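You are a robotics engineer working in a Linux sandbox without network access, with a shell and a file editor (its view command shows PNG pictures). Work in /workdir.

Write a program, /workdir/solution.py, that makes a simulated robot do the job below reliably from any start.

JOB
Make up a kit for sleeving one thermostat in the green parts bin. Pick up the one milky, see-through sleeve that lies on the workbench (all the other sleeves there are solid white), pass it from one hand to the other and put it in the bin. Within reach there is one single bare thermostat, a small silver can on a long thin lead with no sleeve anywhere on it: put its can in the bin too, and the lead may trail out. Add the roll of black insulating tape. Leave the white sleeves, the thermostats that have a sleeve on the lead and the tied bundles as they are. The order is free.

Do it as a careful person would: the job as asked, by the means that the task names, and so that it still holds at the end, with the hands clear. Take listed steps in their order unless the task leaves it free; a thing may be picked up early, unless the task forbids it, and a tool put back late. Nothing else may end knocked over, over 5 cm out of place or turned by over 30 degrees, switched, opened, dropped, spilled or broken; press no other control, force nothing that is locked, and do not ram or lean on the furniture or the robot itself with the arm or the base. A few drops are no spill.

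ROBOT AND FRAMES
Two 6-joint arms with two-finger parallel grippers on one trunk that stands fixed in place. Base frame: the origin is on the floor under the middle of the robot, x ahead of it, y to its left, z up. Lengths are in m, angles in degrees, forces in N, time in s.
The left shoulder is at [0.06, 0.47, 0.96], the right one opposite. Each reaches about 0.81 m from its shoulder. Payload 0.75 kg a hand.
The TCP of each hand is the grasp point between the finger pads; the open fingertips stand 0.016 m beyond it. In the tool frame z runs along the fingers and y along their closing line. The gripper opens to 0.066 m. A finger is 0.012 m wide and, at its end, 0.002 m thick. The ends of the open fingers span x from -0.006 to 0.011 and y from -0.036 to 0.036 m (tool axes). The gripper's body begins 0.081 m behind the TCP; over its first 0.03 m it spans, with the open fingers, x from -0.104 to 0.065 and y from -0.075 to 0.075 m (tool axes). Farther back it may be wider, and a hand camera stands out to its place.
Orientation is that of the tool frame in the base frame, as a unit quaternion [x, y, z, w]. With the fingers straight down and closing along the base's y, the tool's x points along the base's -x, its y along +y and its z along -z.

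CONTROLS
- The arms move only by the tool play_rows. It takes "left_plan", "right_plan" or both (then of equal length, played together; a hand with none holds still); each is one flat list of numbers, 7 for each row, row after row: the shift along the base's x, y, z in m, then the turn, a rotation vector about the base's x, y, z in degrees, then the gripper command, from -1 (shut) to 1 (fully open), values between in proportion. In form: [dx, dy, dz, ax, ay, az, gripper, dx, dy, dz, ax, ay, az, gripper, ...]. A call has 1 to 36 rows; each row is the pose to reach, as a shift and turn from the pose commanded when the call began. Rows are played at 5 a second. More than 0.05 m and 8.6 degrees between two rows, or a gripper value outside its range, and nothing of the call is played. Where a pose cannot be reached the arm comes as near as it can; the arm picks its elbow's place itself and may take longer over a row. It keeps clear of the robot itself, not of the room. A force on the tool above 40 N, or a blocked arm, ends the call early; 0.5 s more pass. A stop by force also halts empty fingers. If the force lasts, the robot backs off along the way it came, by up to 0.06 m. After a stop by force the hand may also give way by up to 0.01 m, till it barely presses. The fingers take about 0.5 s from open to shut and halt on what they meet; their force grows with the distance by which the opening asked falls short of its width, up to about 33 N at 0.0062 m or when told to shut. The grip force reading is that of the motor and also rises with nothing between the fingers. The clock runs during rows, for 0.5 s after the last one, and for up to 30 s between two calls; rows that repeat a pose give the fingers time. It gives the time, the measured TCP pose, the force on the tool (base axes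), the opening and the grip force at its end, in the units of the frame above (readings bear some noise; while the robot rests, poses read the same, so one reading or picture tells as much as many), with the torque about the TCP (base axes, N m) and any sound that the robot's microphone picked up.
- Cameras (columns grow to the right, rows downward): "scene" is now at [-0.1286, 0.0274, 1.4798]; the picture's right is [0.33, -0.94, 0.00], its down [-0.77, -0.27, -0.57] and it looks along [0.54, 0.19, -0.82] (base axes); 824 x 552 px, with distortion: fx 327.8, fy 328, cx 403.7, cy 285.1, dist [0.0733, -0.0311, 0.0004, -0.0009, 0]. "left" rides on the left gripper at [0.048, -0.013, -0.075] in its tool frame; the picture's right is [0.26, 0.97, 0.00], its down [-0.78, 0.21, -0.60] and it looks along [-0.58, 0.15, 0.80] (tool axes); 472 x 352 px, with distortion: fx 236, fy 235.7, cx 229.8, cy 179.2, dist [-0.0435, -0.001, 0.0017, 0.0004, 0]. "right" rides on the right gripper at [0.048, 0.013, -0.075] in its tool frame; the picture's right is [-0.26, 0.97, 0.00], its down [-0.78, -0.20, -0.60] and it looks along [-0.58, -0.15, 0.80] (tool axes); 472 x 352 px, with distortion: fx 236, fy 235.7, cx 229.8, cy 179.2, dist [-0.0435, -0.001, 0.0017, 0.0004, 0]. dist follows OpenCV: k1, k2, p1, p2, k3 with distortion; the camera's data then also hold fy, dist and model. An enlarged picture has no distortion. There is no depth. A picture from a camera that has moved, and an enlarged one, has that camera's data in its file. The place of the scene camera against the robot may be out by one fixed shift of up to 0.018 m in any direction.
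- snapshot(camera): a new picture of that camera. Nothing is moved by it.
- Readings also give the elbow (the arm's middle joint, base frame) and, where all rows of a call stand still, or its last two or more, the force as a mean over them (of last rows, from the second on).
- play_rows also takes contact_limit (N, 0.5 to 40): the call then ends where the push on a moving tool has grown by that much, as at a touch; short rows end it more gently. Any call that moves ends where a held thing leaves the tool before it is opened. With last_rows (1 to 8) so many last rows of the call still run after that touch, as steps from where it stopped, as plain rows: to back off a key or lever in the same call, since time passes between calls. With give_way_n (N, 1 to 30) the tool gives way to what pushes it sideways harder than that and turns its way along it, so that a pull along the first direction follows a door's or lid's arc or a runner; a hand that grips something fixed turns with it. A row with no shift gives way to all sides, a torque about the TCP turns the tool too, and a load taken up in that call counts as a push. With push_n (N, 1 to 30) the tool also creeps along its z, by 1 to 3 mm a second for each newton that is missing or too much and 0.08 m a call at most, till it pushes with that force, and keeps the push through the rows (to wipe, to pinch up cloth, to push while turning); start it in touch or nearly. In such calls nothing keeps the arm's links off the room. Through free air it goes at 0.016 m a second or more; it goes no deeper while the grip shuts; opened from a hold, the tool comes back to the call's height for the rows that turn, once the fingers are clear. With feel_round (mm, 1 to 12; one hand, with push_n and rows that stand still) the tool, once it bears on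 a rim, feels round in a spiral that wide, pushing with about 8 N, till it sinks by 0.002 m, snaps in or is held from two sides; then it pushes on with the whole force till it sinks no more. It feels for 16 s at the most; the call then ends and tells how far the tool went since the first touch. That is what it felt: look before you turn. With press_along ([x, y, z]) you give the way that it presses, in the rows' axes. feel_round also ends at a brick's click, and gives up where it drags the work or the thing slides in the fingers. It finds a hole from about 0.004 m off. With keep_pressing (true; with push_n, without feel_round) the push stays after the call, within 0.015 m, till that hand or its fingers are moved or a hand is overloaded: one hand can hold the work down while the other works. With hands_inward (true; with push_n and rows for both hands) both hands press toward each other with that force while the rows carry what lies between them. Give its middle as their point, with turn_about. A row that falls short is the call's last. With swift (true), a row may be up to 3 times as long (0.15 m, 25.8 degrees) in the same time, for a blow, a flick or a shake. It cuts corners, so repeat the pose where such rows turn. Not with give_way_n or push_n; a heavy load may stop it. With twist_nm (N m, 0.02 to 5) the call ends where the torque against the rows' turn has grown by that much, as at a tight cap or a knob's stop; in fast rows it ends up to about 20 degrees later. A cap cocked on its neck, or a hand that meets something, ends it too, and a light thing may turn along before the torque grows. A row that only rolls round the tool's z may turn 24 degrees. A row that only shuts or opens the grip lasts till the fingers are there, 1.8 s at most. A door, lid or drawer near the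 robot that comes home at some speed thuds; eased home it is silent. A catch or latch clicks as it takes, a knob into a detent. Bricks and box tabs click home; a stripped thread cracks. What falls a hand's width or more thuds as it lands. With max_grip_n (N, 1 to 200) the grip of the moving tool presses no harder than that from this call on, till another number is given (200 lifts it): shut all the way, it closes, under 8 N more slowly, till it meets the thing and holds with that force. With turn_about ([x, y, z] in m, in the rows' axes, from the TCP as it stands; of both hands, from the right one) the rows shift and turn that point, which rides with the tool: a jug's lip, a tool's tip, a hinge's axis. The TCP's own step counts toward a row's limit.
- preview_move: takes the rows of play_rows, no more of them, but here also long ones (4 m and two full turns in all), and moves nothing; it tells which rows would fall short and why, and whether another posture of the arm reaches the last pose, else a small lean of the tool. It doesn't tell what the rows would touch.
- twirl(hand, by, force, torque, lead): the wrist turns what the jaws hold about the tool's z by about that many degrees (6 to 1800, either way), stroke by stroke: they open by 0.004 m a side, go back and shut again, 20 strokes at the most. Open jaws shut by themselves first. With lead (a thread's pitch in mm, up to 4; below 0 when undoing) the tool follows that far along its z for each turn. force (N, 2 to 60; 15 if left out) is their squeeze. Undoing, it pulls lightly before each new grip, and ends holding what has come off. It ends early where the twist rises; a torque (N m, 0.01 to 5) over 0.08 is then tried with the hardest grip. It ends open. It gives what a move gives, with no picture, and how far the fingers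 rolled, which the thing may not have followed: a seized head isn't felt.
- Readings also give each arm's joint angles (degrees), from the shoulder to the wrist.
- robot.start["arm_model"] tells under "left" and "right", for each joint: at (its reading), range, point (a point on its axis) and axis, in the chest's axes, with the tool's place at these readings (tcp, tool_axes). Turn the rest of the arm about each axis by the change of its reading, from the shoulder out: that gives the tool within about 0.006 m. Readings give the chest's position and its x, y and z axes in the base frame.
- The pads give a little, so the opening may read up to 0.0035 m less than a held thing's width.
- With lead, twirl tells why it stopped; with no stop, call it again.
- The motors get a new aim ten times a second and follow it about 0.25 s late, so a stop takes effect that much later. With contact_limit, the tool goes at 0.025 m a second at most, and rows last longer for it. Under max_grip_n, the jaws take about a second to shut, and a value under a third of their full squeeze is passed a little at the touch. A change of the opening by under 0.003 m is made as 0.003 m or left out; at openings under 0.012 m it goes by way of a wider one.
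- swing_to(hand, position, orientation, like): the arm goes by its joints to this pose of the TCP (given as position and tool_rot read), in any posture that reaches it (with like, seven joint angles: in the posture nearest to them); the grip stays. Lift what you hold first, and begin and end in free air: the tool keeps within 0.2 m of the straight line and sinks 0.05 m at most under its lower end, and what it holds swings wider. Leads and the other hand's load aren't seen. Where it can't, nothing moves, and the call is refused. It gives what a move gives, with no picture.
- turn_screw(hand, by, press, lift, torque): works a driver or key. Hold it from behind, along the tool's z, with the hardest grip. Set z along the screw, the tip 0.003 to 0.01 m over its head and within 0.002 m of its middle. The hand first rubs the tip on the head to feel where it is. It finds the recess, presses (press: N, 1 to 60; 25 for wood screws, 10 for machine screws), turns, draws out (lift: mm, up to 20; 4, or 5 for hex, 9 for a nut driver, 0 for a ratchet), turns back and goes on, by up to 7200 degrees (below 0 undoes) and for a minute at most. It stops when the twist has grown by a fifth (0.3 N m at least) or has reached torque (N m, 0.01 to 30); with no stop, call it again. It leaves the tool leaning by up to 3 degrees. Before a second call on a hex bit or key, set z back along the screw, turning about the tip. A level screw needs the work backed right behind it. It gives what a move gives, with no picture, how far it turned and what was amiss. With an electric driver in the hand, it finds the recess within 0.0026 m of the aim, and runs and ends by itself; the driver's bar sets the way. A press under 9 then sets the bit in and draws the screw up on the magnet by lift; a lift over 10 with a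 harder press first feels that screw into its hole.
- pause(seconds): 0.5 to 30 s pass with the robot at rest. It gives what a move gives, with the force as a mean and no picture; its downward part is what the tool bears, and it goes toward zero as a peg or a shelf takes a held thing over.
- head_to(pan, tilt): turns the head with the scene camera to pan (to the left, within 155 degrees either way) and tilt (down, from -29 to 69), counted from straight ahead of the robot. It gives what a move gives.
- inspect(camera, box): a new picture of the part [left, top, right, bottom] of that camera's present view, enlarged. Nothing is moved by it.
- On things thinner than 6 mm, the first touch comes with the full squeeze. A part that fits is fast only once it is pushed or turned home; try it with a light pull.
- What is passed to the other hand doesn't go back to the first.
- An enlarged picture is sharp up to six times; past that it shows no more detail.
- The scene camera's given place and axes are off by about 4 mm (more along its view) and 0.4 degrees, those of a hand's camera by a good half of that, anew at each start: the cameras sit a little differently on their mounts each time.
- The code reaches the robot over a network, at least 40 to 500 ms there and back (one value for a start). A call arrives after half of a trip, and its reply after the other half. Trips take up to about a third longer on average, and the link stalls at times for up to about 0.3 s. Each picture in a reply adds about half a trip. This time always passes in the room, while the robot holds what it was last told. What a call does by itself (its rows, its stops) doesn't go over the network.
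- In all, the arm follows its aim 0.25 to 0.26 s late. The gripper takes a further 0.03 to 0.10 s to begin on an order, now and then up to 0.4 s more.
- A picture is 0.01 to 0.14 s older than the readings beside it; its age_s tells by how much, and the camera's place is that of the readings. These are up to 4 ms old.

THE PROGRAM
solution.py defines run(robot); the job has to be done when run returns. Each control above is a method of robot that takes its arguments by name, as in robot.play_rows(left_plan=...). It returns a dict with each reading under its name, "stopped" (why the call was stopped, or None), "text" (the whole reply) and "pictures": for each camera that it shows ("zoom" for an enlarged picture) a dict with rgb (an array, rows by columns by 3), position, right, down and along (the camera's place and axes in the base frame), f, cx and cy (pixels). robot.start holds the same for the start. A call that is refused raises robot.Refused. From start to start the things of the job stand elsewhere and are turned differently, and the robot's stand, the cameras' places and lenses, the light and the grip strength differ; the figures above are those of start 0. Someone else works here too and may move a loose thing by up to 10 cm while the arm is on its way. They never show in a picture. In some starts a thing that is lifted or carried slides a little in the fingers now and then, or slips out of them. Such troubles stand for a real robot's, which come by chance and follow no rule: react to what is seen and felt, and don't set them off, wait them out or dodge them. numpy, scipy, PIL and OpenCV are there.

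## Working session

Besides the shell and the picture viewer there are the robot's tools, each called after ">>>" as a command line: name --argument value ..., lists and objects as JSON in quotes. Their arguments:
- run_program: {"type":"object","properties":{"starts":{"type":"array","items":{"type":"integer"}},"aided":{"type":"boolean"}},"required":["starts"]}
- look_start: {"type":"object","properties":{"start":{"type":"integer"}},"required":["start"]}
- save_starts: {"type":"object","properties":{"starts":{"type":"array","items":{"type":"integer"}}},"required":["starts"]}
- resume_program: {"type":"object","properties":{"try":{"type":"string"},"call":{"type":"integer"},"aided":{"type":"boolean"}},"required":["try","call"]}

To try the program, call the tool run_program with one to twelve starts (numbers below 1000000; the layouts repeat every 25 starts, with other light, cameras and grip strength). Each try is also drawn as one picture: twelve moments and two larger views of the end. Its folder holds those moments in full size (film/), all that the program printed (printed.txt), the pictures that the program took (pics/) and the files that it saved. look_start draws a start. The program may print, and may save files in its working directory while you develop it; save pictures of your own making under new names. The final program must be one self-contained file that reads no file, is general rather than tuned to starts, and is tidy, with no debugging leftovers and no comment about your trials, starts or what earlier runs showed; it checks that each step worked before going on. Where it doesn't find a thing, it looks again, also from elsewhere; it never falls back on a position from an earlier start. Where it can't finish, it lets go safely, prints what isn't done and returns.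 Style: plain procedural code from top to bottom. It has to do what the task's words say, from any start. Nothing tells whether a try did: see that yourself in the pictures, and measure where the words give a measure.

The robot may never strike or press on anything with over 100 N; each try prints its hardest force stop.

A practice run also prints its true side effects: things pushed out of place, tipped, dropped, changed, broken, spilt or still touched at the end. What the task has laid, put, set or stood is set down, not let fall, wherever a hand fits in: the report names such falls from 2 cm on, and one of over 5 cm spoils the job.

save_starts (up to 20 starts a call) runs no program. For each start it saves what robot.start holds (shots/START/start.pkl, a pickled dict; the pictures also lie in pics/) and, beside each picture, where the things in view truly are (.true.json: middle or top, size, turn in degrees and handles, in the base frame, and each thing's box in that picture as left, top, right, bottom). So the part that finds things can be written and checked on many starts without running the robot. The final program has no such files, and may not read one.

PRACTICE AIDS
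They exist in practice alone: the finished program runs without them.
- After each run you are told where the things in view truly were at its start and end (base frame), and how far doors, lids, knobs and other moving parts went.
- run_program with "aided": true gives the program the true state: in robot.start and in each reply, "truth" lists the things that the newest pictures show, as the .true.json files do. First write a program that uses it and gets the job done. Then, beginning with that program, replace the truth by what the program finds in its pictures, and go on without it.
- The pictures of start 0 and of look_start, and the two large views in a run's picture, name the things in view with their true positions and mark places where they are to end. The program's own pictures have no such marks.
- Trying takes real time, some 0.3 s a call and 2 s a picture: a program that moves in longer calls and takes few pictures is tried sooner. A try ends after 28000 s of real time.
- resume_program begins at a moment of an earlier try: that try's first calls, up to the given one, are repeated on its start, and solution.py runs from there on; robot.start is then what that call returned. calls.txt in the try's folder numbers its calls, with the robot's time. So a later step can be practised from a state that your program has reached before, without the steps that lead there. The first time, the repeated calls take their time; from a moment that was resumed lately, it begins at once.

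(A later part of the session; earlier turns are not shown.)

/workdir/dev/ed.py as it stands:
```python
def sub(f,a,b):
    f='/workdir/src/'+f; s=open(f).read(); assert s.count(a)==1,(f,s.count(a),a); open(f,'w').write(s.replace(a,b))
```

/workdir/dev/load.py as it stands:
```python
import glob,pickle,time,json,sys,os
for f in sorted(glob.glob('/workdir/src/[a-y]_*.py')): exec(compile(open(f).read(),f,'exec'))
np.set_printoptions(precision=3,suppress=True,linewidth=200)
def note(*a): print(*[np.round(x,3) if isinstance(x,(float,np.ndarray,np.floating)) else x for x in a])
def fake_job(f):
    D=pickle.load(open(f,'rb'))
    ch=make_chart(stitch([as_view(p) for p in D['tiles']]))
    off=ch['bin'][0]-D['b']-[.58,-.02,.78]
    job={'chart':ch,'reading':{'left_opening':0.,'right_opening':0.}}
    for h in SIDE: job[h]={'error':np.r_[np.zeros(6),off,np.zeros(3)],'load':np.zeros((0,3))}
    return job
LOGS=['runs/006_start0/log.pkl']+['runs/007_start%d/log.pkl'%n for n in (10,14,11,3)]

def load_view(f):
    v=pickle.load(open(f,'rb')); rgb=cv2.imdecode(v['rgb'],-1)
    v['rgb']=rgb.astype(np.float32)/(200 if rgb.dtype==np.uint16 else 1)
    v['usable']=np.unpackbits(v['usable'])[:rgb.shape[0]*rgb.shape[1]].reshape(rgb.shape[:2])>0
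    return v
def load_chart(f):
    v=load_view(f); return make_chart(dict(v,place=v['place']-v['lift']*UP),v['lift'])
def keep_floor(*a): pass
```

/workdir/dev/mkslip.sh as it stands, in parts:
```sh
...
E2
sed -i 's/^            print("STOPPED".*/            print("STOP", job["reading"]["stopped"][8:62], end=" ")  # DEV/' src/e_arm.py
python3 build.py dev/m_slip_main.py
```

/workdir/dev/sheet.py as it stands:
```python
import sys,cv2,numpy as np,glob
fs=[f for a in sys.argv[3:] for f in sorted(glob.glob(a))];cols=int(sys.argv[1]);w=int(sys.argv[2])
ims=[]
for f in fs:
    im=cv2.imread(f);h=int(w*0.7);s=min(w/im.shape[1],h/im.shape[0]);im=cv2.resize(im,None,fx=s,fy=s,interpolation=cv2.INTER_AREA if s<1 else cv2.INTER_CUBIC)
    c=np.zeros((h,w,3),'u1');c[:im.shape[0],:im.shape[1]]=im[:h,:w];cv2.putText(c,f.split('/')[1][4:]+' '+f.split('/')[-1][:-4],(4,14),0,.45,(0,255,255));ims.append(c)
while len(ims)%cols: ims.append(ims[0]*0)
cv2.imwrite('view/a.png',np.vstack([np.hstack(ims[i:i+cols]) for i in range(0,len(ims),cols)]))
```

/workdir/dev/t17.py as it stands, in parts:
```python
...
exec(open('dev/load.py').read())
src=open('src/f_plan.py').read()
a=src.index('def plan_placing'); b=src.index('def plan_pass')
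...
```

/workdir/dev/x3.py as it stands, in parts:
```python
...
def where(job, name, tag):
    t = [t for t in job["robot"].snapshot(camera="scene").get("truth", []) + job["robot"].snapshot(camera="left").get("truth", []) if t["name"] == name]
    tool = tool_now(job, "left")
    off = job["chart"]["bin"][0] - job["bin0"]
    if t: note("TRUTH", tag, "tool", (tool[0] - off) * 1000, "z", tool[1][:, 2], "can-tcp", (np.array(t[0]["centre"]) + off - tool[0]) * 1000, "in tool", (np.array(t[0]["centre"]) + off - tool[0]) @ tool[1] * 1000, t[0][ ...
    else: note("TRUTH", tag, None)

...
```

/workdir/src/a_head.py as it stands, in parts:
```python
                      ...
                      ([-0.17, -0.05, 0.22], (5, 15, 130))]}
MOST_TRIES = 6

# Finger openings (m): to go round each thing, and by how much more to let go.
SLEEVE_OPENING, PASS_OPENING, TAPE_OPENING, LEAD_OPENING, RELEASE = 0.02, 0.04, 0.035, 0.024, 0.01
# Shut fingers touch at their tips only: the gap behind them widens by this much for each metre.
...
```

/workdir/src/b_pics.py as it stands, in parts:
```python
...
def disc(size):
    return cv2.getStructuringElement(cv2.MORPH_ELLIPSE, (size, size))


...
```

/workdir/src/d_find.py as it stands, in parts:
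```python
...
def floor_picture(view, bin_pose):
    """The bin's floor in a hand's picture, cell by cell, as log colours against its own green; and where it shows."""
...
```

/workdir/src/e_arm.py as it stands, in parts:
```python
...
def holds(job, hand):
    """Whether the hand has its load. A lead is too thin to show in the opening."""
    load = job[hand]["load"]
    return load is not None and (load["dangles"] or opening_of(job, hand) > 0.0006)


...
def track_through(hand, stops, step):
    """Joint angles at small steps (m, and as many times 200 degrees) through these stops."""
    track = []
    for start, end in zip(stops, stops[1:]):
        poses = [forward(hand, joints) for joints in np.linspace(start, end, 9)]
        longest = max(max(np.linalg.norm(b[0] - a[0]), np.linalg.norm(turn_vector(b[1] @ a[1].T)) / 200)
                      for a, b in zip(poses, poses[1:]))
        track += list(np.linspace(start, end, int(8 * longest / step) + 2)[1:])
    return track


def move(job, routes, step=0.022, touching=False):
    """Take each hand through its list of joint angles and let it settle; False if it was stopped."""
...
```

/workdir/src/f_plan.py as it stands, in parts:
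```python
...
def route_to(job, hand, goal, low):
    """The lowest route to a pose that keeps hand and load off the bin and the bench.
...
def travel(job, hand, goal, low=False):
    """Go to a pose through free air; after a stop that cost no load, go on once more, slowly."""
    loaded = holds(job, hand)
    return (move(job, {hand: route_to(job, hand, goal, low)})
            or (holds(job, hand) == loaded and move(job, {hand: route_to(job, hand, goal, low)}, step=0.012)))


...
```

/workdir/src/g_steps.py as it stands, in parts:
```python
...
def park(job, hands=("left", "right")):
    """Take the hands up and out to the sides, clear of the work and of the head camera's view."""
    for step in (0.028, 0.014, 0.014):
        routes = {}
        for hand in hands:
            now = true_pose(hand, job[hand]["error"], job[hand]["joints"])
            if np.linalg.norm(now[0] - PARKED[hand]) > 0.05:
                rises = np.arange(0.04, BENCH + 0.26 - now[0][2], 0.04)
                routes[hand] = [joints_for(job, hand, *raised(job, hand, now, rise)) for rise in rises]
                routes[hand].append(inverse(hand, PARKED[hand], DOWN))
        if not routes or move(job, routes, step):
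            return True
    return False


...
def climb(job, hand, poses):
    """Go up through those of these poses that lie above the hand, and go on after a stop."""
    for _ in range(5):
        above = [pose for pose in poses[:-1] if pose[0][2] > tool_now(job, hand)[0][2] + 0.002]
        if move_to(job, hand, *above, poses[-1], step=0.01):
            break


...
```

>>> run_program --starts '[50,51,54,58,59,60,66,67]'

```text
start 50: the program ran to its end; ended at 347 s after 151 calls; force stops 0; side effects: none; picture: runs/033_start50/film.png
truly, at the start (base frame, m): milky sleeve middle [0.524, 0.14, 0.782], turned -90.0 degrees; green parts bin middle [0.58, -0.02, 0.842], turned -90.0 degrees; thermostat middle [0.617, 0.164, 0.789], turned -104.0 degrees; insulating tape middle [0.456, 0.133, 0.789], turned -114.0 degrees; lead wire middle [0.39, 0.303, 0.782]; half-fitted sleeve middle [0.382, 0.313, 0.782], turned 84.0 degrees; sleeved thermostat middle [0.438, 0.227, 0.789], turned -102.0 degrees; sleeved thermostat middle [0.463, 0.286, 0.789], turned -76.0 degrees; sleeved thermostat middle [0.451, 0.33, 0.789], turned -90.0 degrees; sleeved thermostat middle [0.472, 0.243, 0.789], turned -82.0 degrees; sleeved thermostat middle [0.489, 0.272, 0.789], turned -130.0 degrees; half-sleeved thermostat middle [0.402, 0.071, 0.789], turned 4.0 degrees; fitted sleeve middle [0.491, 0.225, 0.785], turned 5.0 degrees; fitted sleeve middle [0.504, 0.322, 0.785], turned -13.0 degrees; fitted sleeve middle [0.517, 0.29, 0.785], turned 0.0 degrees; fitted sleeve middle [0.526, 0.253, 0.785], turned 12.0 degrees
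truly, at the end (base frame, m): milky sleeve middle [0.53, -0.008, 0.786], turned 117.0 degrees; green parts bin middle [0.58, -0.02, 0.842], turned -90.0 degrees; thermostat middle [0.521, 0.0, 0.793], turned -82.0 degrees; insulating tape middle [0.548, -0.045, 0.796], turned 141.0 degrees; wide sleeve bundle middle [0.428, -0.328, 0.809], turned -90.0 degrees; half-fitted sleeve middle [0.382, 0.313, 0.782], turned 84.0 degrees; lead wire middle [0.39, 0.303, 0.782]; sleeved thermostat middle [0.451, 0.33, 0.789], turned -90.0 degrees; sleeved thermostat middle [0.463, 0.286, 0.789], turned -76.0 degrees; sleeve middle [0.52, 0.483, 0.782], turned -44.0 degrees; sleeve middle [0.524, 0.462, 0.782], turned 132.0 degrees; sleeve middle [0.518, 0.389, 0.782], turned -157.0 degrees; fitted sleeve middle [0.504, 0.322, 0.785], turned -13.0 degrees; sleeved thermostat middle [0.438, 0.227, 0.789], turned -102.0 degrees; sleeve middle [0.547, 0.482, 0.784], turned -40.0 degrees; sleeved thermostat middle [0.489, 0.272, 0.789], turned -130.0 degrees
eeve 1 160 | tape 1 242 | stat 2 341 |

start 51: the program ran to its end; ended at 391 s after 161 calls; force stops 5, the hardest at 40 N; side effects: none; picture: runs/033_start51/film.png
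truly, at the start (base frame, m): milky sleeve middle [0.524, 0.14, 0.782], turned -90.0 degrees; green parts bin middle [0.58, -0.02, 0.842], turned -90.0 degrees; thermostat middle [0.617, 0.164, 0.789], turned -104.0 degrees; insulating tape middle [0.45, 0.138, 0.789], turned 66.0 degrees; sleeved thermostat middle [0.438, 0.227, 0.789], turned -102.0 degrees; lead wire middle [0.39, 0.303, 0.782]; half-fitted sleeve middle [0.382, 0.313, 0.782], turned 84.0 degrees; sleeved thermostat middle [0.472, 0.243, 0.789], turned -82.0 degrees; sleeved thermostat middle [0.463, 0.286, 0.789], turned -76.0 degrees; sleeved thermostat middle [0.451, 0.33, 0.789], turned -90.0 degrees; sleeved thermostat middle [0.489, 0.272, 0.789], turned -130.0 degrees; fitted sleeve middle [0.491, 0.225, 0.785], turned 5.0 degrees; half-sleeved thermostat middle [0.402, 0.071, 0.789], turned 4.0 degrees; fitted sleeve middle [0.517, 0.29, 0.785], turned 0.0 degrees; fitted sleeve middle [0.526, 0.253, 0.785], turned 12.0 degrees; fitted sleeve middle [0.504, 0.322, 0.785], turned -13.0 degrees
truly, at the end (base frame, m): milky sleeve middle [0.548, -0.013, 0.786], turned 125.0 degrees; green parts bin middle [0.58, -0.02, 0.842], turned -90.0 degrees; thermostat middle [0.567, -0.011, 0.814], turned -124.0 degrees; insulating tape middle [0.548, -0.027, 0.797], turned 42.0 degrees; wide sleeve bundle middle [0.429, -0.328, 0.809], turned -90.0 degrees; half-fitted sleeve middle [0.382, 0.313, 0.782], turned 84.0 degrees; lead wire middle [0.39, 0.303, 0.782]; sleeved thermostat middle [0.451, 0.33, 0.789], turned -90.0 degrees; sleeved thermostat middle [0.463, 0.286, 0.789], turned -76.0 degrees; sleeve middle [0.52, 0.483, 0.782], turned -44.0 degrees; sleeve middle [0.523, 0.462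, 0.782], turned 132.0 degrees; sleeve middle [0.518, 0.389, 0.782], turned -157.0 degrees; fitted sleeve middle [0.504, 0.322, 0.785], turned -13.0 degrees; sleeved thermostat middle [0.438, 0.227, 0.789], turned -102.0 degrees; sleeve middle [0.547, 0.482, 0.784], turned -40.0 degrees; sleeved thermostat middle [0.489, 0.272, 0.789], turned -130.0 degrees
STOP in row 3 (right hand): the force on the tool passed it STOP in row 3 (right hand): the force on the tool passed it STOP in row 4 (right hand): the force on the tool passed it STOP in row 4 (right hand): the force on the tool passed it eeve 1 175 | tape 1 262 | stat 2 371 | STOP in row 3 (right hand): the force on the tool passed it

start 54: the program ran to its end; ended at 377 s after 147 calls; force stops 0; side effects: none; picture: runs/033_start54/film.png
truly, at the start (base frame, m): milky sleeve middle [0.524, 0.14, 0.782], turned -90.0 degrees; green parts bin middle [0.58, -0.02, 0.842], turned -90.0 degrees; thermostat middle [0.617, 0.164, 0.789], turned -104.0 degrees; insulating tape middle [0.458, 0.139, 0.789], turned -5.0 degrees; lead wire middle [0.39, 0.303, 0.782]; half-fitted sleeve middle [0.382, 0.313, 0.782], turned 84.0 degrees; sleeved thermostat middle [0.438, 0.227, 0.789], turned -102.0 degrees; sleeved thermostat middle [0.463, 0.286, 0.789], turned -76.0 degrees; sleeved thermostat middle [0.472, 0.243, 0.789], turned -82.0 degrees; sleeved thermostat middle [0.451, 0.33, 0.789], turned -90.0 degrees; sleeved thermostat middle [0.489, 0.272, 0.789], turned -130.0 degrees; fitted sleeve middle [0.491, 0.225, 0.785], turned 5.0 degrees; half-sleeved thermostat middle [0.402, 0.071, 0.789], turned 4.0 degrees; fitted sleeve middle [0.504, 0.322, 0.785], turned -13.0 degrees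; fitted sleeve middle [0.517, 0.29, 0.785], turned 0.0 degrees; fitted sleeve middle [0.526, 0.253, 0.785], turned 12.0 degrees
truly, at the end (base frame, m): milky sleeve middle [0.557, -0.001, 0.786], turned 112.0 degrees; green parts bin middle [0.58, -0.02, 0.842], turned -90.0 degrees; thermostat middle [0.522, 0.0, 0.788], turned -86.0 degrees; insulating tape middle [0.539, -0.044, 0.796], turned -33.0 degrees; wide sleeve bundle middle [0.428, -0.328, 0.809], turned -90.0 degrees; half-fitted sleeve middle [0.382, 0.313, 0.782], turned 84.0 degrees; lead wire middle [0.39, 0.303, 0.782]; sleeved thermostat middle [0.451, 0.33, 0.789], turned -90.0 degrees; sleeved thermostat middle [0.463, 0.286, 0.789], turned -76.0 degrees; sleeve middle [0.52, 0.483, 0.782], turned -44.0 degrees; sleeve middle [0.524, 0.462, 0.782], turned 132.0 degrees; sleeve middle [0.518, 0.389, 0.782], turned -157.0 degrees; fitted sleeve middle [0.504, 0.322, 0.785], turned -13.0 degrees; sleeved thermostat middle [0.438, 0.227, 0.789], turned -102.0 degrees; sleeved thermostat middle [0.489, 0.272, 0.789], turned -130.0 degrees; sleeve middle [0.547, 0.482, 0.784], turned -40.0 degrees
eeve 1 175 | tape 1 260 | stat 2 370 |

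start 58: the program ran to its end; ended at 345 s after 147 calls; force stops 0; side effects: none; picture: runs/033_start58/film.png
truly, at the start (base frame, m): milky sleeve middle [0.524, 0.14, 0.782], turned -90.0 degrees; green parts bin middle [0.58, -0.02, 0.842], turned -90.0 degrees; thermostat middle [0.617, 0.164, 0.789], turned -104.0 degrees; insulating tape middle [0.448, 0.141, 0.789], turned 40.0 degrees; lead wire middle [0.39, 0.303, 0.782]; half-fitted sleeve middle [0.382, 0.313, 0.782], turned 84.0 degrees; sleeved thermostat middle [0.451, 0.33, 0.789], turned -90.0 degrees; sleeved thermostat middle [0.463, 0.286, 0.789], turned -76.0 degrees; sleeved thermostat middle [0.438, 0.227, 0.789], turned -102.0 degrees; sleeved thermostat middle [0.472, 0.243, 0.789], turned -82.0 degrees; sleeved thermostat middle [0.489, 0.272, 0.789], turned -130.0 degrees; fitted sleeve middle [0.504, 0.322, 0.785], turned -13.0 degrees; fitted sleeve middle [0.491, 0.225, 0.785], turned 5.0 degrees; fitted sleeve middle [0.517, 0.29, 0.785], turned 0.0 degrees; fitted sleeve middle [0.526, 0.253, 0.785], turned 12.0 degrees; fitted sleeve middle [0.537, 0.248, 0.788], turned -19.0 degrees
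truly, at the end (base frame, m): milky sleeve middle [0.538, -0.008, 0.786], turned 118.0 degrees; green parts bin middle [0.58, -0.02, 0.842], turned -90.0 degrees; thermostat middle [0.558, 0.003, 0.791], turned -112.0 degrees; insulating tape middle [0.535, -0.039, 0.797], turned 12.0 degrees; wide sleeve bundle middle [0.429, -0.328, 0.809], turned -90.0 degrees; half-fitted sleeve middle [0.382, 0.313, 0.782], turned 84.0 degrees; lead wire middle [0.39, 0.303, 0.782]; sleeved thermostat middle [0.451, 0.33, 0.789], turned -90.0 degrees; sleeved thermostat middle [0.463, 0.286, 0.789], turned -76.0 degrees; sleeve middle [0.52, 0.483, 0.782], turned -44.0 degrees; sleeve middle [0.523, 0.462, 0.782], turned 132.0 degrees; sleeve middle [0.518, 0.389, 0.782], turned -157.0 degrees; fitted sleeve middle [0.504, 0.322, 0.785], turned -13.0 degrees; sleeved thermostat middle [0.438, 0.227, 0.789], turned -102.0 degrees; sleeve middle [0.547, 0.482, 0.784], turned -40.0 degrees; sleeved thermostat middle [0.489, 0.272, 0.789], turned -130.0 degrees
eeve 1 158 | tape 1 238 | stat 2 338 |

start 59: the program ran to its end; ended at 388 s after 152 calls; force stops 1, the hardest at 40 N; side effects: none; picture: runs/033_start59/film.png
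truly, at the start (base frame, m): milky sleeve middle [0.524, 0.14, 0.782], turned -90.0 degrees; green parts bin middle [0.58, -0.02, 0.842], turned -90.0 degrees; thermostat middle [0.617, 0.164, 0.789], turned -104.0 degrees; insulating tape middle [0.462, 0.143, 0.789], turned 11.0 degrees; lead wire middle [0.39, 0.303, 0.782]; half-fitted sleeve middle [0.382, 0.313, 0.782], turned 84.0 degrees; sleeved thermostat middle [0.438, 0.227, 0.789], turned -102.0 degrees; sleeved thermostat middle [0.463, 0.286, 0.789], turned -76.0 degrees; sleeved thermostat middle [0.472, 0.243, 0.789], turned -82.0 degrees; sleeved thermostat middle [0.451, 0.33, 0.789], turned -90.0 degrees; sleeved thermostat middle [0.489, 0.272, 0.789], turned -130.0 degrees; fitted sleeve middle [0.491, 0.225, 0.785], turned 5.0 degrees; half-sleeved thermostat middle [0.402, 0.071, 0.789], turned 4.0 degrees; fitted sleeve middle [0.504, 0.322, 0.785], turned -13.0 degrees; fitted sleeve middle [0.517, 0.29, 0.785], turned 0.0 degrees; fitted sleeve middle [0.526, 0.253, 0.785], turned 12.0 degrees
truly, at the end (base frame, m): milky sleeve middle [0.536, -0.017, 0.786], turned 122.0 degrees; green parts bin middle [0.58, -0.02, 0.842], turned -90.0 degrees; thermostat middle [0.518, -0.043, 0.788], turned -111.0 degrees; insulating tape middle [0.561, -0.05, 0.796], turned -60.0 degrees; wide sleeve bundle middle [0.429, -0.328, 0.809], turned -90.0 degrees; half-fitted sleeve middle [0.382, 0.313, 0.782], turned 84.0 degrees; lead wire middle [0.39, 0.303, 0.782]; sleeved thermostat middle [0.451, 0.33, 0.789], turned -90.0 degrees; sleeved thermostat middle [0.463, 0.286, 0.789], turned -76.0 degrees; sleeve middle [0.52, 0.483, 0.782], turned -44.0 degrees; sleeve middle [0.523, 0.462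, 0.782], turned 132.0 degrees; sleeve middle [0.518, 0.389, 0.782], turned -157.0 degrees; fitted sleeve middle [0.504, 0.322, 0.785], turned -13.0 degrees; sleeved thermostat middle [0.438, 0.227, 0.789], turned -102.0 degrees; sleeve middle [0.547, 0.482, 0.784], turned -40.0 degrees; sleeved thermostat middle [0.489, 0.272, 0.789], turned -130.0 degrees
eeve 1 177 | STOP in row 3 (left hand): the force on the tool passed its tape 1 267 | stat 2 381 |

start 60: the program ran to its end; ended at 341 s after 147 calls; force stops 0; side effects: milky sleeve was let fall 3 cm into its place; picture: runs/033_start60/film.png
truly, at the start (base frame, m): milky sleeve middle [0.514, 0.189, 0.782], turned -82.0 degrees; green parts bin middle [0.58, 0.03, 0.842], turned -90.0 degrees; thermostat middle [0.617, 0.214, 0.789], turned -104.0 degrees; insulating tape middle [0.446, 0.199, 0.789], turned -77.0 degrees; half-fitted sleeve middle [0.382, 0.363, 0.782], turned 84.0 degrees; lead wire middle [0.39, 0.353, 0.782]; sleeved thermostat middle [0.451, 0.38, 0.789], turned -90.0 degrees; sleeved thermostat middle [0.463, 0.336, 0.789], turned -76.0 degrees; sleeved thermostat middle [0.438, 0.277, 0.789], turned -102.0 degrees; sleeved thermostat middle [0.472, 0.293, 0.789], turned -82.0 degrees; sleeved thermostat middle [0.489, 0.322, 0.789], turned -130.0 degrees; half-sleeved thermostat middle [0.402, 0.121, 0.789], turned 4.0 degrees; fitted sleeve middle [0.504, 0.372, 0.785], turned -13.0 degrees; fitted sleeve middle [0.491, 0.275, 0.785], turned 5.0 degrees; fitted sleeve middle [0.517, 0.34, 0.785], turned 0.0 degrees; fitted sleeve middle [0.526, 0.303, 0.785], turned 12.0 degrees
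truly, at the end (base frame, m): green parts bin middle [0.575, 0.03, 0.842], turned -90.0 degrees; thermostat middle [0.525, 0.062, 0.788], turned -158.0 degrees; insulating tape middle [0.534, 0.0, 0.793], turned 180.0 degrees; half-fitted sleeve middle [0.382, 0.363, 0.782], turned 84.0 degrees; lead wire middle [0.39, 0.353, 0.782]; sleeved thermostat middle [0.451, 0.38, 0.789], turned -90.0 degrees; wide sleeve bundle middle [0.428, -0.278, 0.809], turned -90.0 degrees; sleeved thermostat middle [0.463, 0.336, 0.789], turned -76.0 degrees; sleeved thermostat middle [0.438, 0.277, 0.789], turned -102.0 degrees; fitted sleeve middle [0.504, 0.372, 0.785], turned -13.0 degrees; sleeve middle [0.518, 0.439, 0.782], turned -157.0 degrees; sleeved thermostat middle [0.489, 0.322, 0.789], turned -130.0 degrees; sleeved thermostat middle [0.472, 0.293, 0.789], turned -82.0 degrees; sleeve middle [0.524, 0.512, 0.782], turned 132.0 degrees; sleeve middle [0.52, 0.533, 0.782], turned -44.0 degrees; fitted sleeve middle [0.517, 0.34, 0.785], turned 0.0 degrees
eeve 1 158 | tape 1 238 | stat 2 335 |

start 66: the program ran to its end; ended at 442 s after 161 calls; force stops 0; side effects: none; picture: runs/033_start66/film.png
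truly, at the start (base frame, m): milky sleeve middle [0.524, 0.09, 0.782], turned -90.0 degrees; green parts bin middle [0.58, -0.07, 0.842], turned -90.0 degrees; thermostat middle [0.617, 0.114, 0.789], turned -104.0 degrees; insulating tape middle [0.455, 0.081, 0.789], turned -11.0 degrees; half-sleeved thermostat middle [0.402, 0.021, 0.789], turned 4.0 degrees; sleeved thermostat middle [0.438, 0.177, 0.789], turned -102.0 degrees; lead wire middle [0.39, 0.253, 0.782]; half-fitted sleeve middle [0.382, 0.263, 0.782], turned 84.0 degrees; sleeved thermostat middle [0.472, 0.193, 0.789], turned -82.0 degrees; sleeved thermostat middle [0.463, 0.236, 0.789], turned -76.0 degrees; fitted sleeve middle [0.491, 0.175, 0.785], turned 5.0 degrees; sleeved thermostat middle [0.489, 0.222, 0.789], turned -130.0 degrees; sleeved thermostat middle [0.451, 0.28, 0.789], turned -90.0 degrees; fitted sleeve middle [0.526, 0.203, 0.785], turned 12.0 degrees; fitted sleeve middle [0.537, 0.198, 0.788], turned -20.0 degrees; fitted sleeve middle [0.517, 0.24, 0.785], turned 0.0 degrees
truly, at the end (base frame, m): milky sleeve middle [0.541, -0.072, 0.786], turned 135.0 degrees; green parts bin middle [0.58, -0.07, 0.842], turned -90.0 degrees; thermostat middle [0.512, -0.052, 0.792], turned -113.0 degrees; insulating tape middle [0.558, -0.056, 0.796], turned -33.0 degrees; wide sleeve bundle middle [0.428, -0.378, 0.809], turned -90.0 degrees; half-fitted sleeve middle [0.382, 0.263, 0.782], turned 84.0 degrees; lead wire middle [0.39, 0.253, 0.782]; sleeved thermostat middle [0.451, 0.28, 0.789], turned -90.0 degrees; sleeve middle [0.52, 0.433, 0.782], turned -44.0 degrees; sleeve middle [0.524, 0.412, 0.782], turned 132.0 degrees; sleeve middle [0.518, 0.339, 0.782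], turned -157.0 degrees; sleeve middle [0.547, 0.432, 0.784], turned -40.0 degrees; sleeve middle [0.547, 0.468, 0.782], turned 168.0 degrees; sleeved thermostat middle [0.463, 0.236, 0.789], turned -76.0 degrees; sleeve middle [0.556, 0.432, 0.782], turned -45.0 degrees; fitted sleeve middle [0.504, 0.272, 0.785], turned -13.0 degrees
eeve 1 186 | tape 2 318 | stat 2 435 |

start 67: the program ran to its end; ended at 357 s after 152 calls; force stops 0; side effects: none; picture: runs/033_start67/film.png
truly, at the start (base frame, m): milky sleeve middle [0.574, 0.14, 0.782], turned -90.0 degrees; green parts bin middle [0.63, -0.02, 0.842], turned -90.0 degrees; thermostat middle [0.667, 0.164, 0.789], turned -104.0 degrees; insulating tape middle [0.51, 0.133, 0.789], turned 140.0 degrees; sleeved thermostat middle [0.488, 0.227, 0.789], turned -102.0 degrees; half-sleeved thermostat middle [0.452, 0.071, 0.789], turned 4.0 degrees; lead wire middle [0.44, 0.303, 0.782]; half-fitted sleeve middle [0.432, 0.313, 0.782], turned 84.0 degrees; sleeved thermostat middle [0.522, 0.243, 0.789], turned -82.0 degrees; sleeved thermostat middle [0.513, 0.286, 0.789], turned -76.0 degrees; sleeved thermostat middle [0.501, 0.329, 0.789], turned -90.0 degrees; fitted sleeve middle [0.541, 0.225, 0.785], turned 5.0 degrees; sleeved thermostat middle [0.539, 0.272, 0.789], turned -130.0 degrees; wide sleeve bundle middle [0.478, -0.328, 0.809], turned -90.0 degrees; fitted sleeve middle [0.576, 0.253, 0.785], turned 12.0 degrees; fitted sleeve middle [0.567, 0.29, 0.785], turned 0.0 degrees
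truly, at the end (base frame, m): milky sleeve middle [0.584, 0.0, 0.786], turned 89.0 degrees; green parts bin middle [0.627, -0.018, 0.842], turned -91.0 degrees; thermostat middle [0.565, -0.04, 0.791], turned -134.0 degrees; insulating tape middle [0.605, -0.01, 0.796], turned 98.0 degrees; wide sleeve bundle middle [0.478, -0.328, 0.809], turned -90.0 degrees; half-fitted sleeve middle [0.432, 0.313, 0.782], turned 84.0 degrees; lead wire middle [0.44, 0.303, 0.782]; sleeved thermostat middle [0.501, 0.329, 0.789], turned -90.0 degrees; sleeved thermostat middle [0.513, 0.286, 0.789], turned -76.0 degrees
eeve 1 167 | tape 1 247 | stat 2 350 |
```

```bash
cd /workdir && grep -v "^   ->" runs/033_start51/notes.txt | awk '/===== tape/{exit} {print}' | grep -v "left\|sleeve" | cut -c1-130 | sed -n 1,60p; for s in 60 67; do echo == $s; grep "^chart\|=====\|^area" runs/033_start$s/notes.txt | cut -c1-100; done; grep -n -i "stop" runs/033_start51/calls.txt | head
```

```text
move right 4.6 [-0.5  0.7 -2.7] [-0.115 -0.    -0.115] 0.066 False F 14
chart -> 01 [ 0.591 -0.026  0.78 ] 0.109 -0.002968
grip right 26.2 0.066 0.066 0 None
travel right 0.16 0.018
move right 31.3 [ 1.4 -0.8 -1.1] [-0.457  0.103 -0.167] 0.066 False F 19
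look right True [ 7.9 -6.1 -0.7] [-1.4 -1.4 -0. ] [3.6 5.4 4.4] 122/218 361/361
grip right 32.9 0.066 0.066 0 None
travel right 0.16 0.018
move right 36.1 [-0.4 -0.2 -1.4] [-0.203 -0.414 -0.262] 0.066 False F 23
look right True [-3.1  3.3 -1.7] [-0.36   0.177 -0.059] [1.4 1.3 1.9] 317/374 265/270
grip right 38.2 0.066 0.066 0 None
travel right 0.16 0.018
move right 46.8 [0.218 0.648 0.101] [0.954 0.41  0.253] 0.066 False F 22
look right True [ 2.8 -0.   0.8] [-0.136 -0.391  0.03 ] [1.7 0.6 0.6] 218/274 286/294
move right 57.1 [-0.5  0.8  0.8] [-0.344 -0.115  0.229] 0.066 False F 14
chart -> 07 [ 0.591 -0.026  0.78 ] 0.1082 -0.002968
pass -1 0.003356 [  -0.1   -0.5    8.4  -29.9  -41.9 -125.9]
pass 1 0.005613 [  0.9   0.8  14.   18.1 -60.4 -50. ]
grip right 87.2 0.04 0.0399 0.1 None
travel right 0.16 0.018
move right 97.9 [ 0.37  -0.023 -0.019] [ 0.073 -0.537 -0.512] 0.0399 False F 13
look right False [0. 0. 0.] [0. 0. 0.] [3.5 2.6 4. ] 0/0 0/0
move right 100.4 [ 0.571  0.321 -0.111] [ 0.127 -0.195 -0.342] 0.0399 False F 10
move right 102.2 [-0.105 -0.317 -0.397] [-0.238  0.145  0.276] 0.0399 False F 26
grip right 103.7 0 0.0033 33.1 None
placing right 0.01505 [-53.   37.5  41.9  20.   15.4 115.9] low -9 mean 18 top 37
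travel right 0.24 0.018
travel right 0.24 0.018
move right 131.1 [  0.4   0.8 -10.6] [ 0.681  0.678 -0.628] 0.0033 False F 26
look right True [-5.5  0.4 -0.9] [-0.024  0.927  0.201] [2.1 2.4 2.2] 4/61 253/278
travel right 0 0.018
move right 133.5 [ 0.2  0.5 -5.6] [ 0.197  0.203 -0.191] 0.0033 False F 33
look right True [-1.3 -3.8  3.6] [-0.204 -0.795 -0.521] [0.9 2.2 1.9] 0/0 320/320
move right 138.2 [2.1 3.8 5.5] [ 0.986 -0.456  0.008] 0.0033 True F 30
grip right 139.6 0 0.0042 4.7 None
grip right 141.8 0.0153 0.0153 0 None
move right 150.4 [ -1.1  -0.1 -10.3] [-0.459  0.795 -0.138] 0.0153 False F 33
grip right 152 0 0 23.5 None
grip right 153.4 0.024 0.024 0 None
move right 159.4 [-0.1  0.3 -2. ] [ 1.  -0.7 -0.3] 0.024 False F 8
chart -> 18 [ 0.591 -0.026  0.78 ] 0.1116 -0.002968
grip right 163.2 0.066 0.066 0.1 None
travel right 0.16 0.018
move right 174.9 [-1.2 -0.5 -1.2] [-0.775 -0.477 -0.2  ] 0.066 False F 34
look right True [ 0.9  3.3 -3. ] [ 0.094 -0.524  0.053] [1.7 0.5 0.7] 154/188 283/308
area 475 True
== 60
chart -> 01 [0.58  0.016 0.78 ] -0.3122 0.003747
chart -> 07 [0.58  0.016 0.78 ] -0.3137 0.003747
===== milky sleeve 0 54.2
chart -> 18 [0.579 0.014 0.78 ] 0.3936 0.003747
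area 486 True
===== tape 0 157.8
chart -> 28 [0.575 0.017 0.78 ] -0.4634 0.003747
area 2788 True
===== bare thermostat 0 238.2
chart -> 34 [0.575 0.017 0.78 ] -0.4672 0.003747
===== bare thermostat 1 277.3
chart -> 42 [0.575 0.016 0.78 ] -0.466 0.003747
area 610 True
== 67
chart -> 01 [ 0.634 -0.002  0.78 ] 0.2246 0.007354
chart -> 07 [ 0.634 -0.002  0.78 ] 0.2251 0.007354
===== milky sleeve 0 56
chart -> 19 [ 0.634 -0.002  0.78 ] 0.2243 0.007354
area 435 True
===== tape 0 167.2
chart -> 29 [ 0.63  -0.001  0.78 ] -0.5094 0.007354
area 2950 True
===== bare thermostat 0 246.6
chart -> 35 [ 0.63  -0.001  0.78 ] -0.5098 0.007354
===== bare thermostat 1 288.3
chart -> 43 [ 0.63  -0.001  0.78 ] -0.5206 0.007354
area 802 True
```

```bash
cd /workdir && for s in 60 67; do awk '/===== tape 0/,/===== bare/' runs/033_start$s/notes.txt | grep -v "^   ->\|grasp" | tail -19 | head -14| cut -c1-130; echo; done; python3 dev/sheet.py 4 472 runs/033_start60/look26_in_bin.jpg runs/033_start67/look27_in_bin.jpg $(ls runs/033_start60/look4[34].jpg | tail -1) $(ls runs/033_start51/look4[3-6].jpg | tail -1)
```

```text
travel left 0.16 0.018
move left 206.8 [-0.447 -0.125  0.912] [ 0.316 -0.382 -0.008] 0.013 False F 20
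look left True [-4.4  0.6  2.8] [-0.24   0.017  0.286] [2.1 2.3 2.1] 0/4 226/226
travel left 0 0.018
move left 209 [-1.9  1.6 -1.6] [0.065 0.128 0.063] 0.0128 False F 27
look left True [-6.8  1.1  2.7] [ 0.486 -0.536  0.928] [1.3 2.6 2.1] 0/85 256/256
move left 213.8 [ 1.7 -0.4  6. ] [-0.175 -0.309 -0.122] 0.0128 True F 8
grip left 215.3 0.0248 0.0248 0.1 None
move left 219.9 [-0.3 -0.7 -1.1] [ 0.058 -0.214  0.243] 0.0248 False F 27
grip left 221.3 0 0 23.3 None
grip left 222.7 0.024 0.0239 0 None
move left 228.9 [0.1 0.2 1.8] [-0.344  0.344 -0.573] 0.0239 False F 10
chart -> 28 [0.575 0.017 0.78 ] -0.4634 0.003747
grip right 231.5 0.066 0.0661 0.2 None

travel left 0.16 0.018
move left 214.7 [-0.3  0.4 -4.5] [-0.085  0.223  0.208] 0.0126 False F 27
look left True [-0.7 -1.5  0.5] [-0.506  0.081 -0.504] [3.6 2.6 2.9] 0/13 152/152
travel left 0 0.018
move left 216.7 [2.2 0.6 2.9] [-0.206 -0.461  0.225] 0.0126 False F 29
look left True [-7.  -0.2  2.3] [ 0.096  0.58  -0.089] [2.7 2.8 3.2] 0/17 121/125
move left 221.3 [0.5 0.4 2.7] [-0.356 -0.207  0.266] 0.0126 True F 13
grip left 222.8 0.0246 0.0248 0 None
move left 227.2 [-0.8  0.1 -1.8] [-0.055 -0.033  0.403] 0.0248 False F 30
grip left 228.7 0 0 25.3 None
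grip left 230.1 0.024 0.024 0 None
move left 236.5 [-0.9  1.   2.9] [ 0.115  0.229 -0.344] 0.024 False F 11
chart -> 29 [ 0.63  -0.001  0.78 ] -0.5094 0.007354
grip right 239.1 0.066 0.066 0.1 None
```

View /workdir/view/a.png

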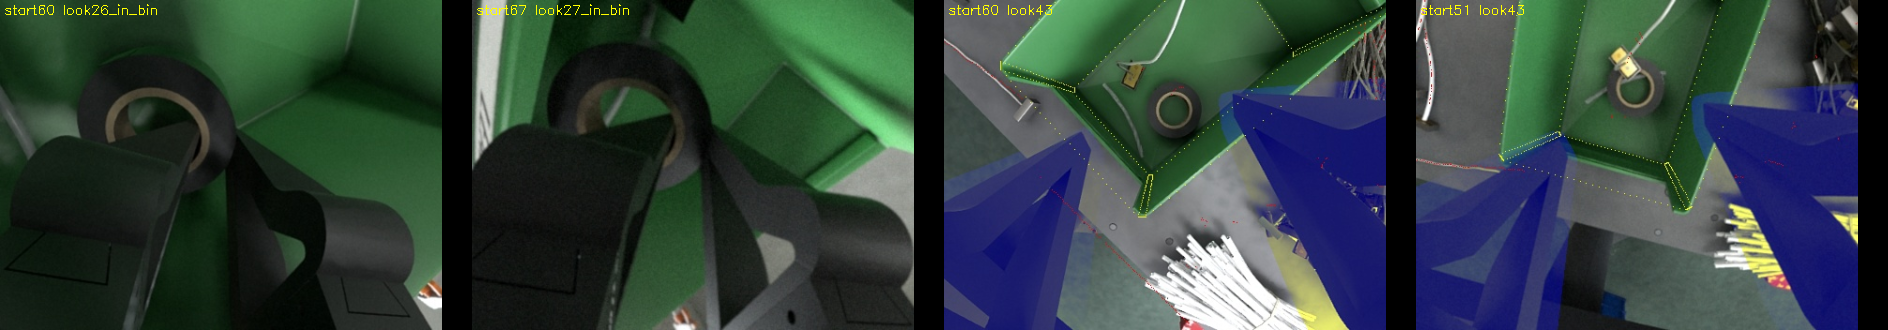

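```bash
cd /workdir && python3 - <<'E'
exec(open('dev/ed.py').read())
sub('e_arm.py','''    """Joint angles at small steps (m, and as many times 200 degrees) through these stops."""
''','''    """Joint angles at small steps (m, and as many times 200 degrees) through these stops, with a soft start."""
''')
sub('e_arm.py','''    return track


def move(''','''    return [stops[0] + part * (track[0] - stops[0]) for part in (0.15, 0.45)] + track


def move(''')
sub('g_steps.py','''    """Go up through those of these poses that lie above the hand, and go on after a stop."""
    for _ in range(5):
''','''    """Go up through those of these poses that lie above the hand, and go on more slowly after a stop."""
    for step in (0.01, *RETRY_STEPS, *RETRY_STEPS):
''')
sub('g_steps.py','poses[-1], step=0.01):','poses[-1], step=step):')
sub('g_steps.py','for step in (0.028, 0.014, 0.014):','for step in (0.028, *RETRY_STEPS):')
sub('f_plan.py','''    """Go to a pose through free air; after a stop that cost no load, go on once more, slowly."""
    loaded = holds(job, hand)
    return (move(job, {hand: route_to(job, hand, goal, low)})
            or (holds(job, hand) == loaded and move(job, {hand: route_to(job, hand, goal, low)}, step=0.012)))
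''','''    """Go to a pose through free air; after a stop that cost no load, go on more slowly."""
    loaded = holds(job, hand)
    for step in (0.022, *RETRY_STEPS):
        if holds(job, hand) == loaded and move(job, {hand: route_to(job, hand, goal, low)}, step):
            return True
    return False
''')
sub('a_head.py','''MOST_TRIES = 6
''','''MOST_TRIES = 6
# The joints' friction alone can stop a stretched arm; it then goes on at these steps (m) a row.
RETRY_STEPS = (0.009, 0.006, 0.004)
''')
E
python3 build.py
```

```text
1706 lines
```

>>> run_program --starts '[51,59]'

```text
start 51: the program ran to its end; ended at 390 s after 156 calls; force stops 2, the hardest at 40 N; side effects: none; picture: runs/034_start51/film.png
truly, at the start (base frame, m): milky sleeve middle [0.524, 0.14, 0.782], turned -90.0 degrees; green parts bin middle [0.58, -0.02, 0.842], turned -90.0 degrees; thermostat middle [0.617, 0.164, 0.789], turned -104.0 degrees; insulating tape middle [0.45, 0.138, 0.789], turned 66.0 degrees; sleeved thermostat middle [0.438, 0.227, 0.789], turned -102.0 degrees; lead wire middle [0.39, 0.303, 0.782]; half-fitted sleeve middle [0.382, 0.313, 0.782], turned 84.0 degrees; sleeved thermostat middle [0.472, 0.243, 0.789], turned -82.0 degrees; sleeved thermostat middle [0.463, 0.286, 0.789], turned -76.0 degrees; sleeved thermostat middle [0.451, 0.33, 0.789], turned -90.0 degrees; sleeved thermostat middle [0.489, 0.272, 0.789], turned -130.0 degrees; fitted sleeve middle [0.491, 0.225, 0.785], turned 5.0 degrees; half-sleeved thermostat middle [0.402, 0.071, 0.789], turned 4.0 degrees; fitted sleeve middle [0.517, 0.29, 0.785], turned 0.0 degrees; fitted sleeve middle [0.526, 0.253, 0.785], turned 12.0 degrees; fitted sleeve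 middle [0.504, 0.322, 0.785], turned -13.0 degrees
truly, at the end (base frame, m): milky sleeve middle [0.537, -0.019, 0.786], turned 120.0 degrees; green parts bin middle [0.58, -0.02, 0.842], turned -90.0 degrees; thermostat middle [0.547, 0.003, 0.791], turned -117.0 degrees; insulating tape middle [0.546, -0.047, 0.798], turned 37.0 degrees; wide sleeve bundle middle [0.429, -0.328, 0.809], turned -90.0 degrees; half-fitted sleeve middle [0.382, 0.313, 0.782], turned 84.0 degrees; lead wire middle [0.39, 0.303, 0.782]; sleeved thermostat middle [0.451, 0.33, 0.789], turned -90.0 degrees; sleeved thermostat middle [0.463, 0.286, 0.789], turned -76.0 degrees; sleeve middle [0.52, 0.483, 0.782], turned -44.0 degrees; sleeve middle [0.523, 0.462, 0.782], turned 132.0 degrees; sleeve middle [0.518, 0.389, 0.782], turned -157.0 degrees; fitted sleeve middle [0.504, 0.322, 0.785], turned -13.0 degrees; sleeved thermostat middle [0.438, 0.227, 0.789], turned -102.0 degrees; sleeve middle [0.547, 0.482, 0.784], turned -40.0 degrees; sleeved thermostat middle [0.489, 0.272, 0.789], turned -130.0 degrees
STOP in row 6 (right hand): the force on the tool passed it STOP in row 6 (right hand): the force on the tool passed it eeve 1 177 | tape 1 265 | stat 2 380 |

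start 59: the program ran to its end; ended at 603 s after 249 calls; force stops 0; side effects: none; picture: runs/034_start59/film.png
truly, at the start (base frame, m): milky sleeve middle [0.524, 0.14, 0.782], turned -90.0 degrees; green parts bin middle [0.58, -0.02, 0.842], turned -90.0 degrees; thermostat middle [0.617, 0.164, 0.789], turned -104.0 degrees; insulating tape middle [0.462, 0.143, 0.789], turned 11.0 degrees; lead wire middle [0.39, 0.303, 0.782]; half-fitted sleeve middle [0.382, 0.313, 0.782], turned 84.0 degrees; sleeved thermostat middle [0.438, 0.227, 0.789], turned -102.0 degrees; sleeved thermostat middle [0.463, 0.286, 0.789], turned -76.0 degrees; sleeved thermostat middle [0.472, 0.243, 0.789], turned -82.0 degrees; sleeved thermostat middle [0.451, 0.33, 0.789], turned -90.0 degrees; sleeved thermostat middle [0.489, 0.272, 0.789], turned -130.0 degrees; fitted sleeve middle [0.491, 0.225, 0.785], turned 5.0 degrees; half-sleeved thermostat middle [0.402, 0.071, 0.789], turned 4.0 degrees; fitted sleeve middle [0.504, 0.322, 0.785], turned -13.0 degrees; fitted sleeve middle [0.517, 0.29, 0.785], turned 0.0 degrees; fitted sleeve middle [0.526, 0.253, 0.785], turned 12.0 degrees
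truly, at the end (base frame, m): milky sleeve middle [0.535, -0.021, 0.786], turned 115.0 degrees; green parts bin middle [0.58, -0.02, 0.842], turned -90.0 degrees; thermostat middle [0.528, 0.013, 0.792], turned -113.0 degrees; insulating tape middle [0.541, -0.044, 0.798], turned 1.0 degrees; wide sleeve bundle middle [0.429, -0.328, 0.809], turned -90.0 degrees; half-fitted sleeve middle [0.382, 0.313, 0.782], turned 84.0 degrees; lead wire middle [0.39, 0.303, 0.782]; sleeved thermostat middle [0.451, 0.33, 0.789], turned -90.0 degrees; sleeved thermostat middle [0.463, 0.286, 0.789], turned -76.0 degrees; sleeve middle [0.52, 0.483, 0.782], turned -44.0 degrees; sleeve middle [0.523, 0.462, 0.782], turned 132.0 degrees; sleeve middle [0.518, 0.389, 0.782], turned -157.0 degrees; fitted sleeve middle [0.504, 0.322, 0.785], turned -13.0 degrees; sleeved thermostat middle [0.438, 0.227, 0.789], turned -102.0 degrees; sleeve middle [0.547, 0.482, 0.784], turned -40.0 degrees; sleeved thermostat middle [0.489, 0.272, 0.789], turned -130.0 degrees
eeve 1 187 | tape 1 272 | Not done: the bare thermostat isn't known to be in the bin.
```

```bash
cd /workdir && grep "^area\|=====" runs/034_start59/notes.txt; ls runs/034_start59 | grep floor; python3 dev/sheet.py 3 620 runs/034_start59/look4[0-4]*.jpg runs/033_start59/look4[4-6]_floor.jpg
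```

```text
===== milky sleeve 0 64.9
area 542 True
===== tape 0 187.3
area 2694 True
===== bare thermostat 0 272.5
===== bare thermostat 1 321.1
area 61 True
===== bare thermostat 2 389.3
area 0 False
===== bare thermostat 0 491.8
area 0 False
look21_floor.jpg
look31_floor.jpg
look45_floor.jpg
look58_floor.jpg
look71_floor.jpg
```

View /workdir/view/a.png

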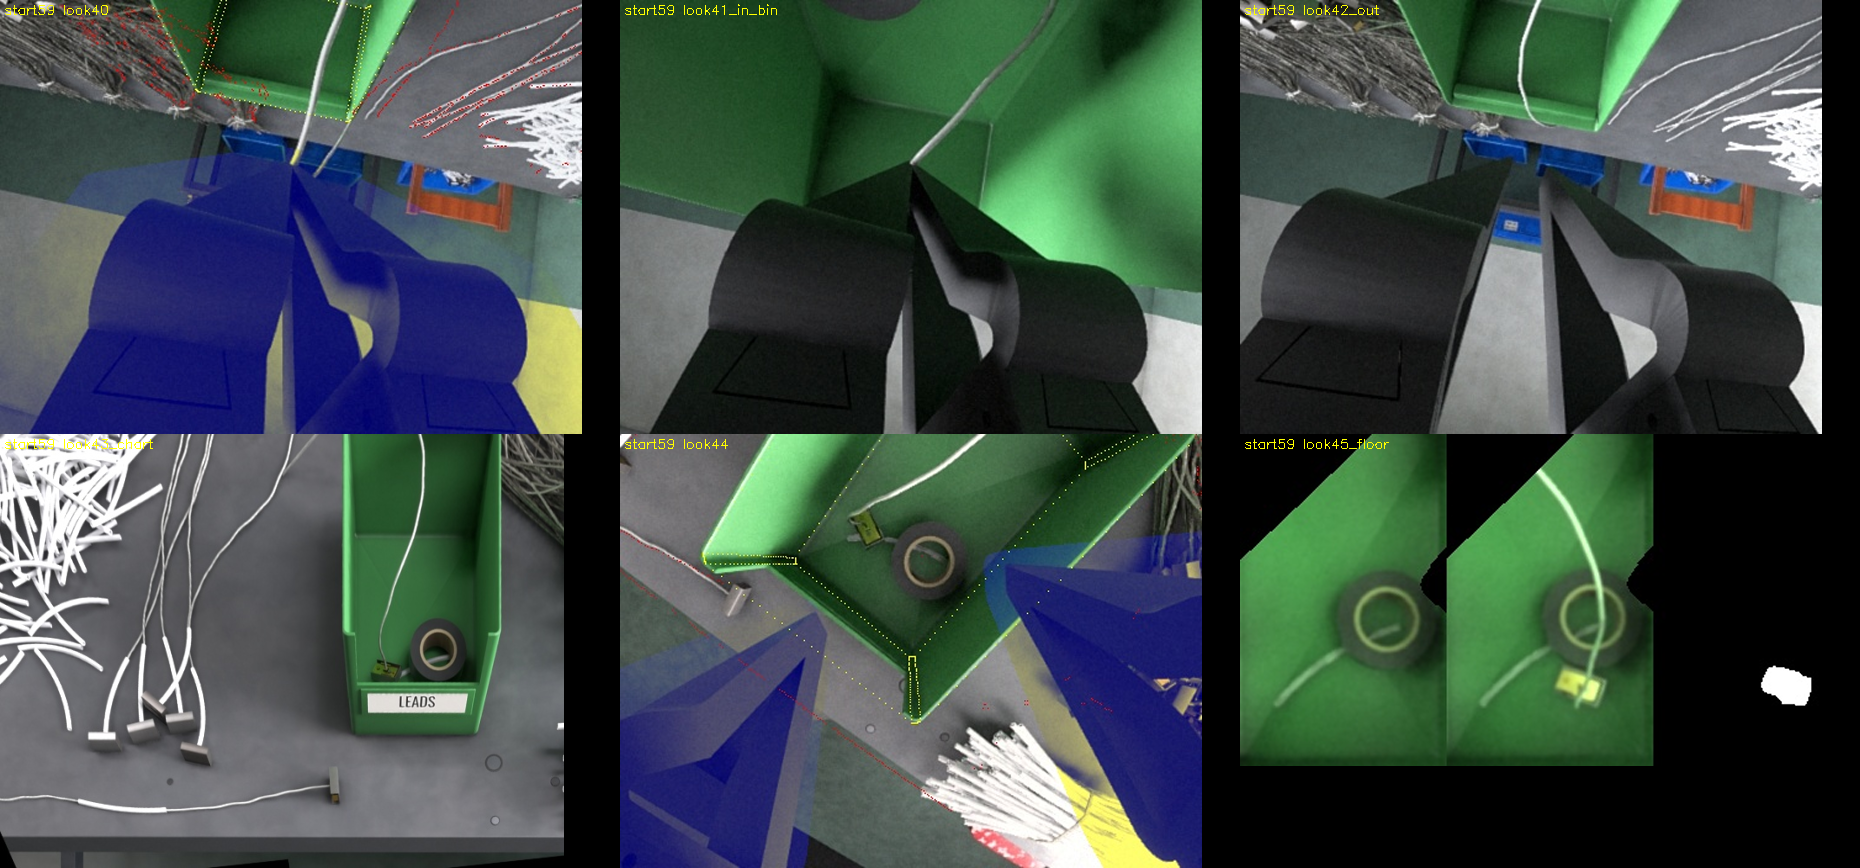

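```bash
cd /workdir && cat dev/t35.py; cat > dev/t44.py <<'E'
exec(open('dev/load.py').read())
run,a,b=sys.argv[1],int(sys.argv[2]),int(sys.argv[3])
va,vb=load_view(f'{run}/view{a:02d}.pkl'),load_view(f'{run}/view{b:02d}.pkl')
before,after=floor_picture(va,va['bin']),floor_picture(vb,vb['bin'])
beyond = np.maximum(after[0] - cv2.dilate(before[0], disc(7)), cv2.erode(before[0], disc(7)) - after[0])
greenness = np.where(after[1], after[0][..., 1] - after[0][..., ::2].max(2), 0)
dull = cv2.morphologyEx(greenness, cv2.MORPH_BLACKHAT, disc(51))
ims=[np.clip(np.exp(p[0]) * [60, 120, 60] * p[1][..., None], 0, 255)[..., ::-1] for p in (before, after)]
ims+=[np.dstack([np.clip(x,0,1)*255]*3) for x in (beyond.max(2)*2.5,dull*2.5,(beyond.max(2)>0.2)&(dull>0.15))]
cv2.imwrite('view/a.png',cv2.resize(np.hstack([i[::-1,::-1] for i in ims]).astype('u1'),None,fx=2.6,fy=2.6,interpolation=cv2.INTER_NEAREST))
E
python3 dev/t44.py runs/034_start59 30 44
```

```text
exec(open('dev/load.py').read())
P=pickle.load(open('dev/peeps.pkl','rb'))
B={'sleeve':0.003,'tape':0.007,'thermostat':0.008}
out={k:[] for k in B}
for p in P:
    a,b=floor_picture(p[4],p[4]['bin']),floor_picture(p[5],p[5]['bin'])
    out[p[2]].append('%s/%s:%d(%s)'%(p[0][6:8],p[0][14:],newly_covered(a,b,B[p[2]]).sum(),p[3].split()[1]))
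for k in out: print(k,' '.join(out[k]))
# empty floors of different runs against each other
E=[floor_picture(p[4],p[4]['bin']) for i,p in enumerate(P) if i==0 or P[i-1][0]!=p[0]]
print([int(newly_covered(a,b,0.003).sum()) for a,b in zip(E,E[1:])])
```

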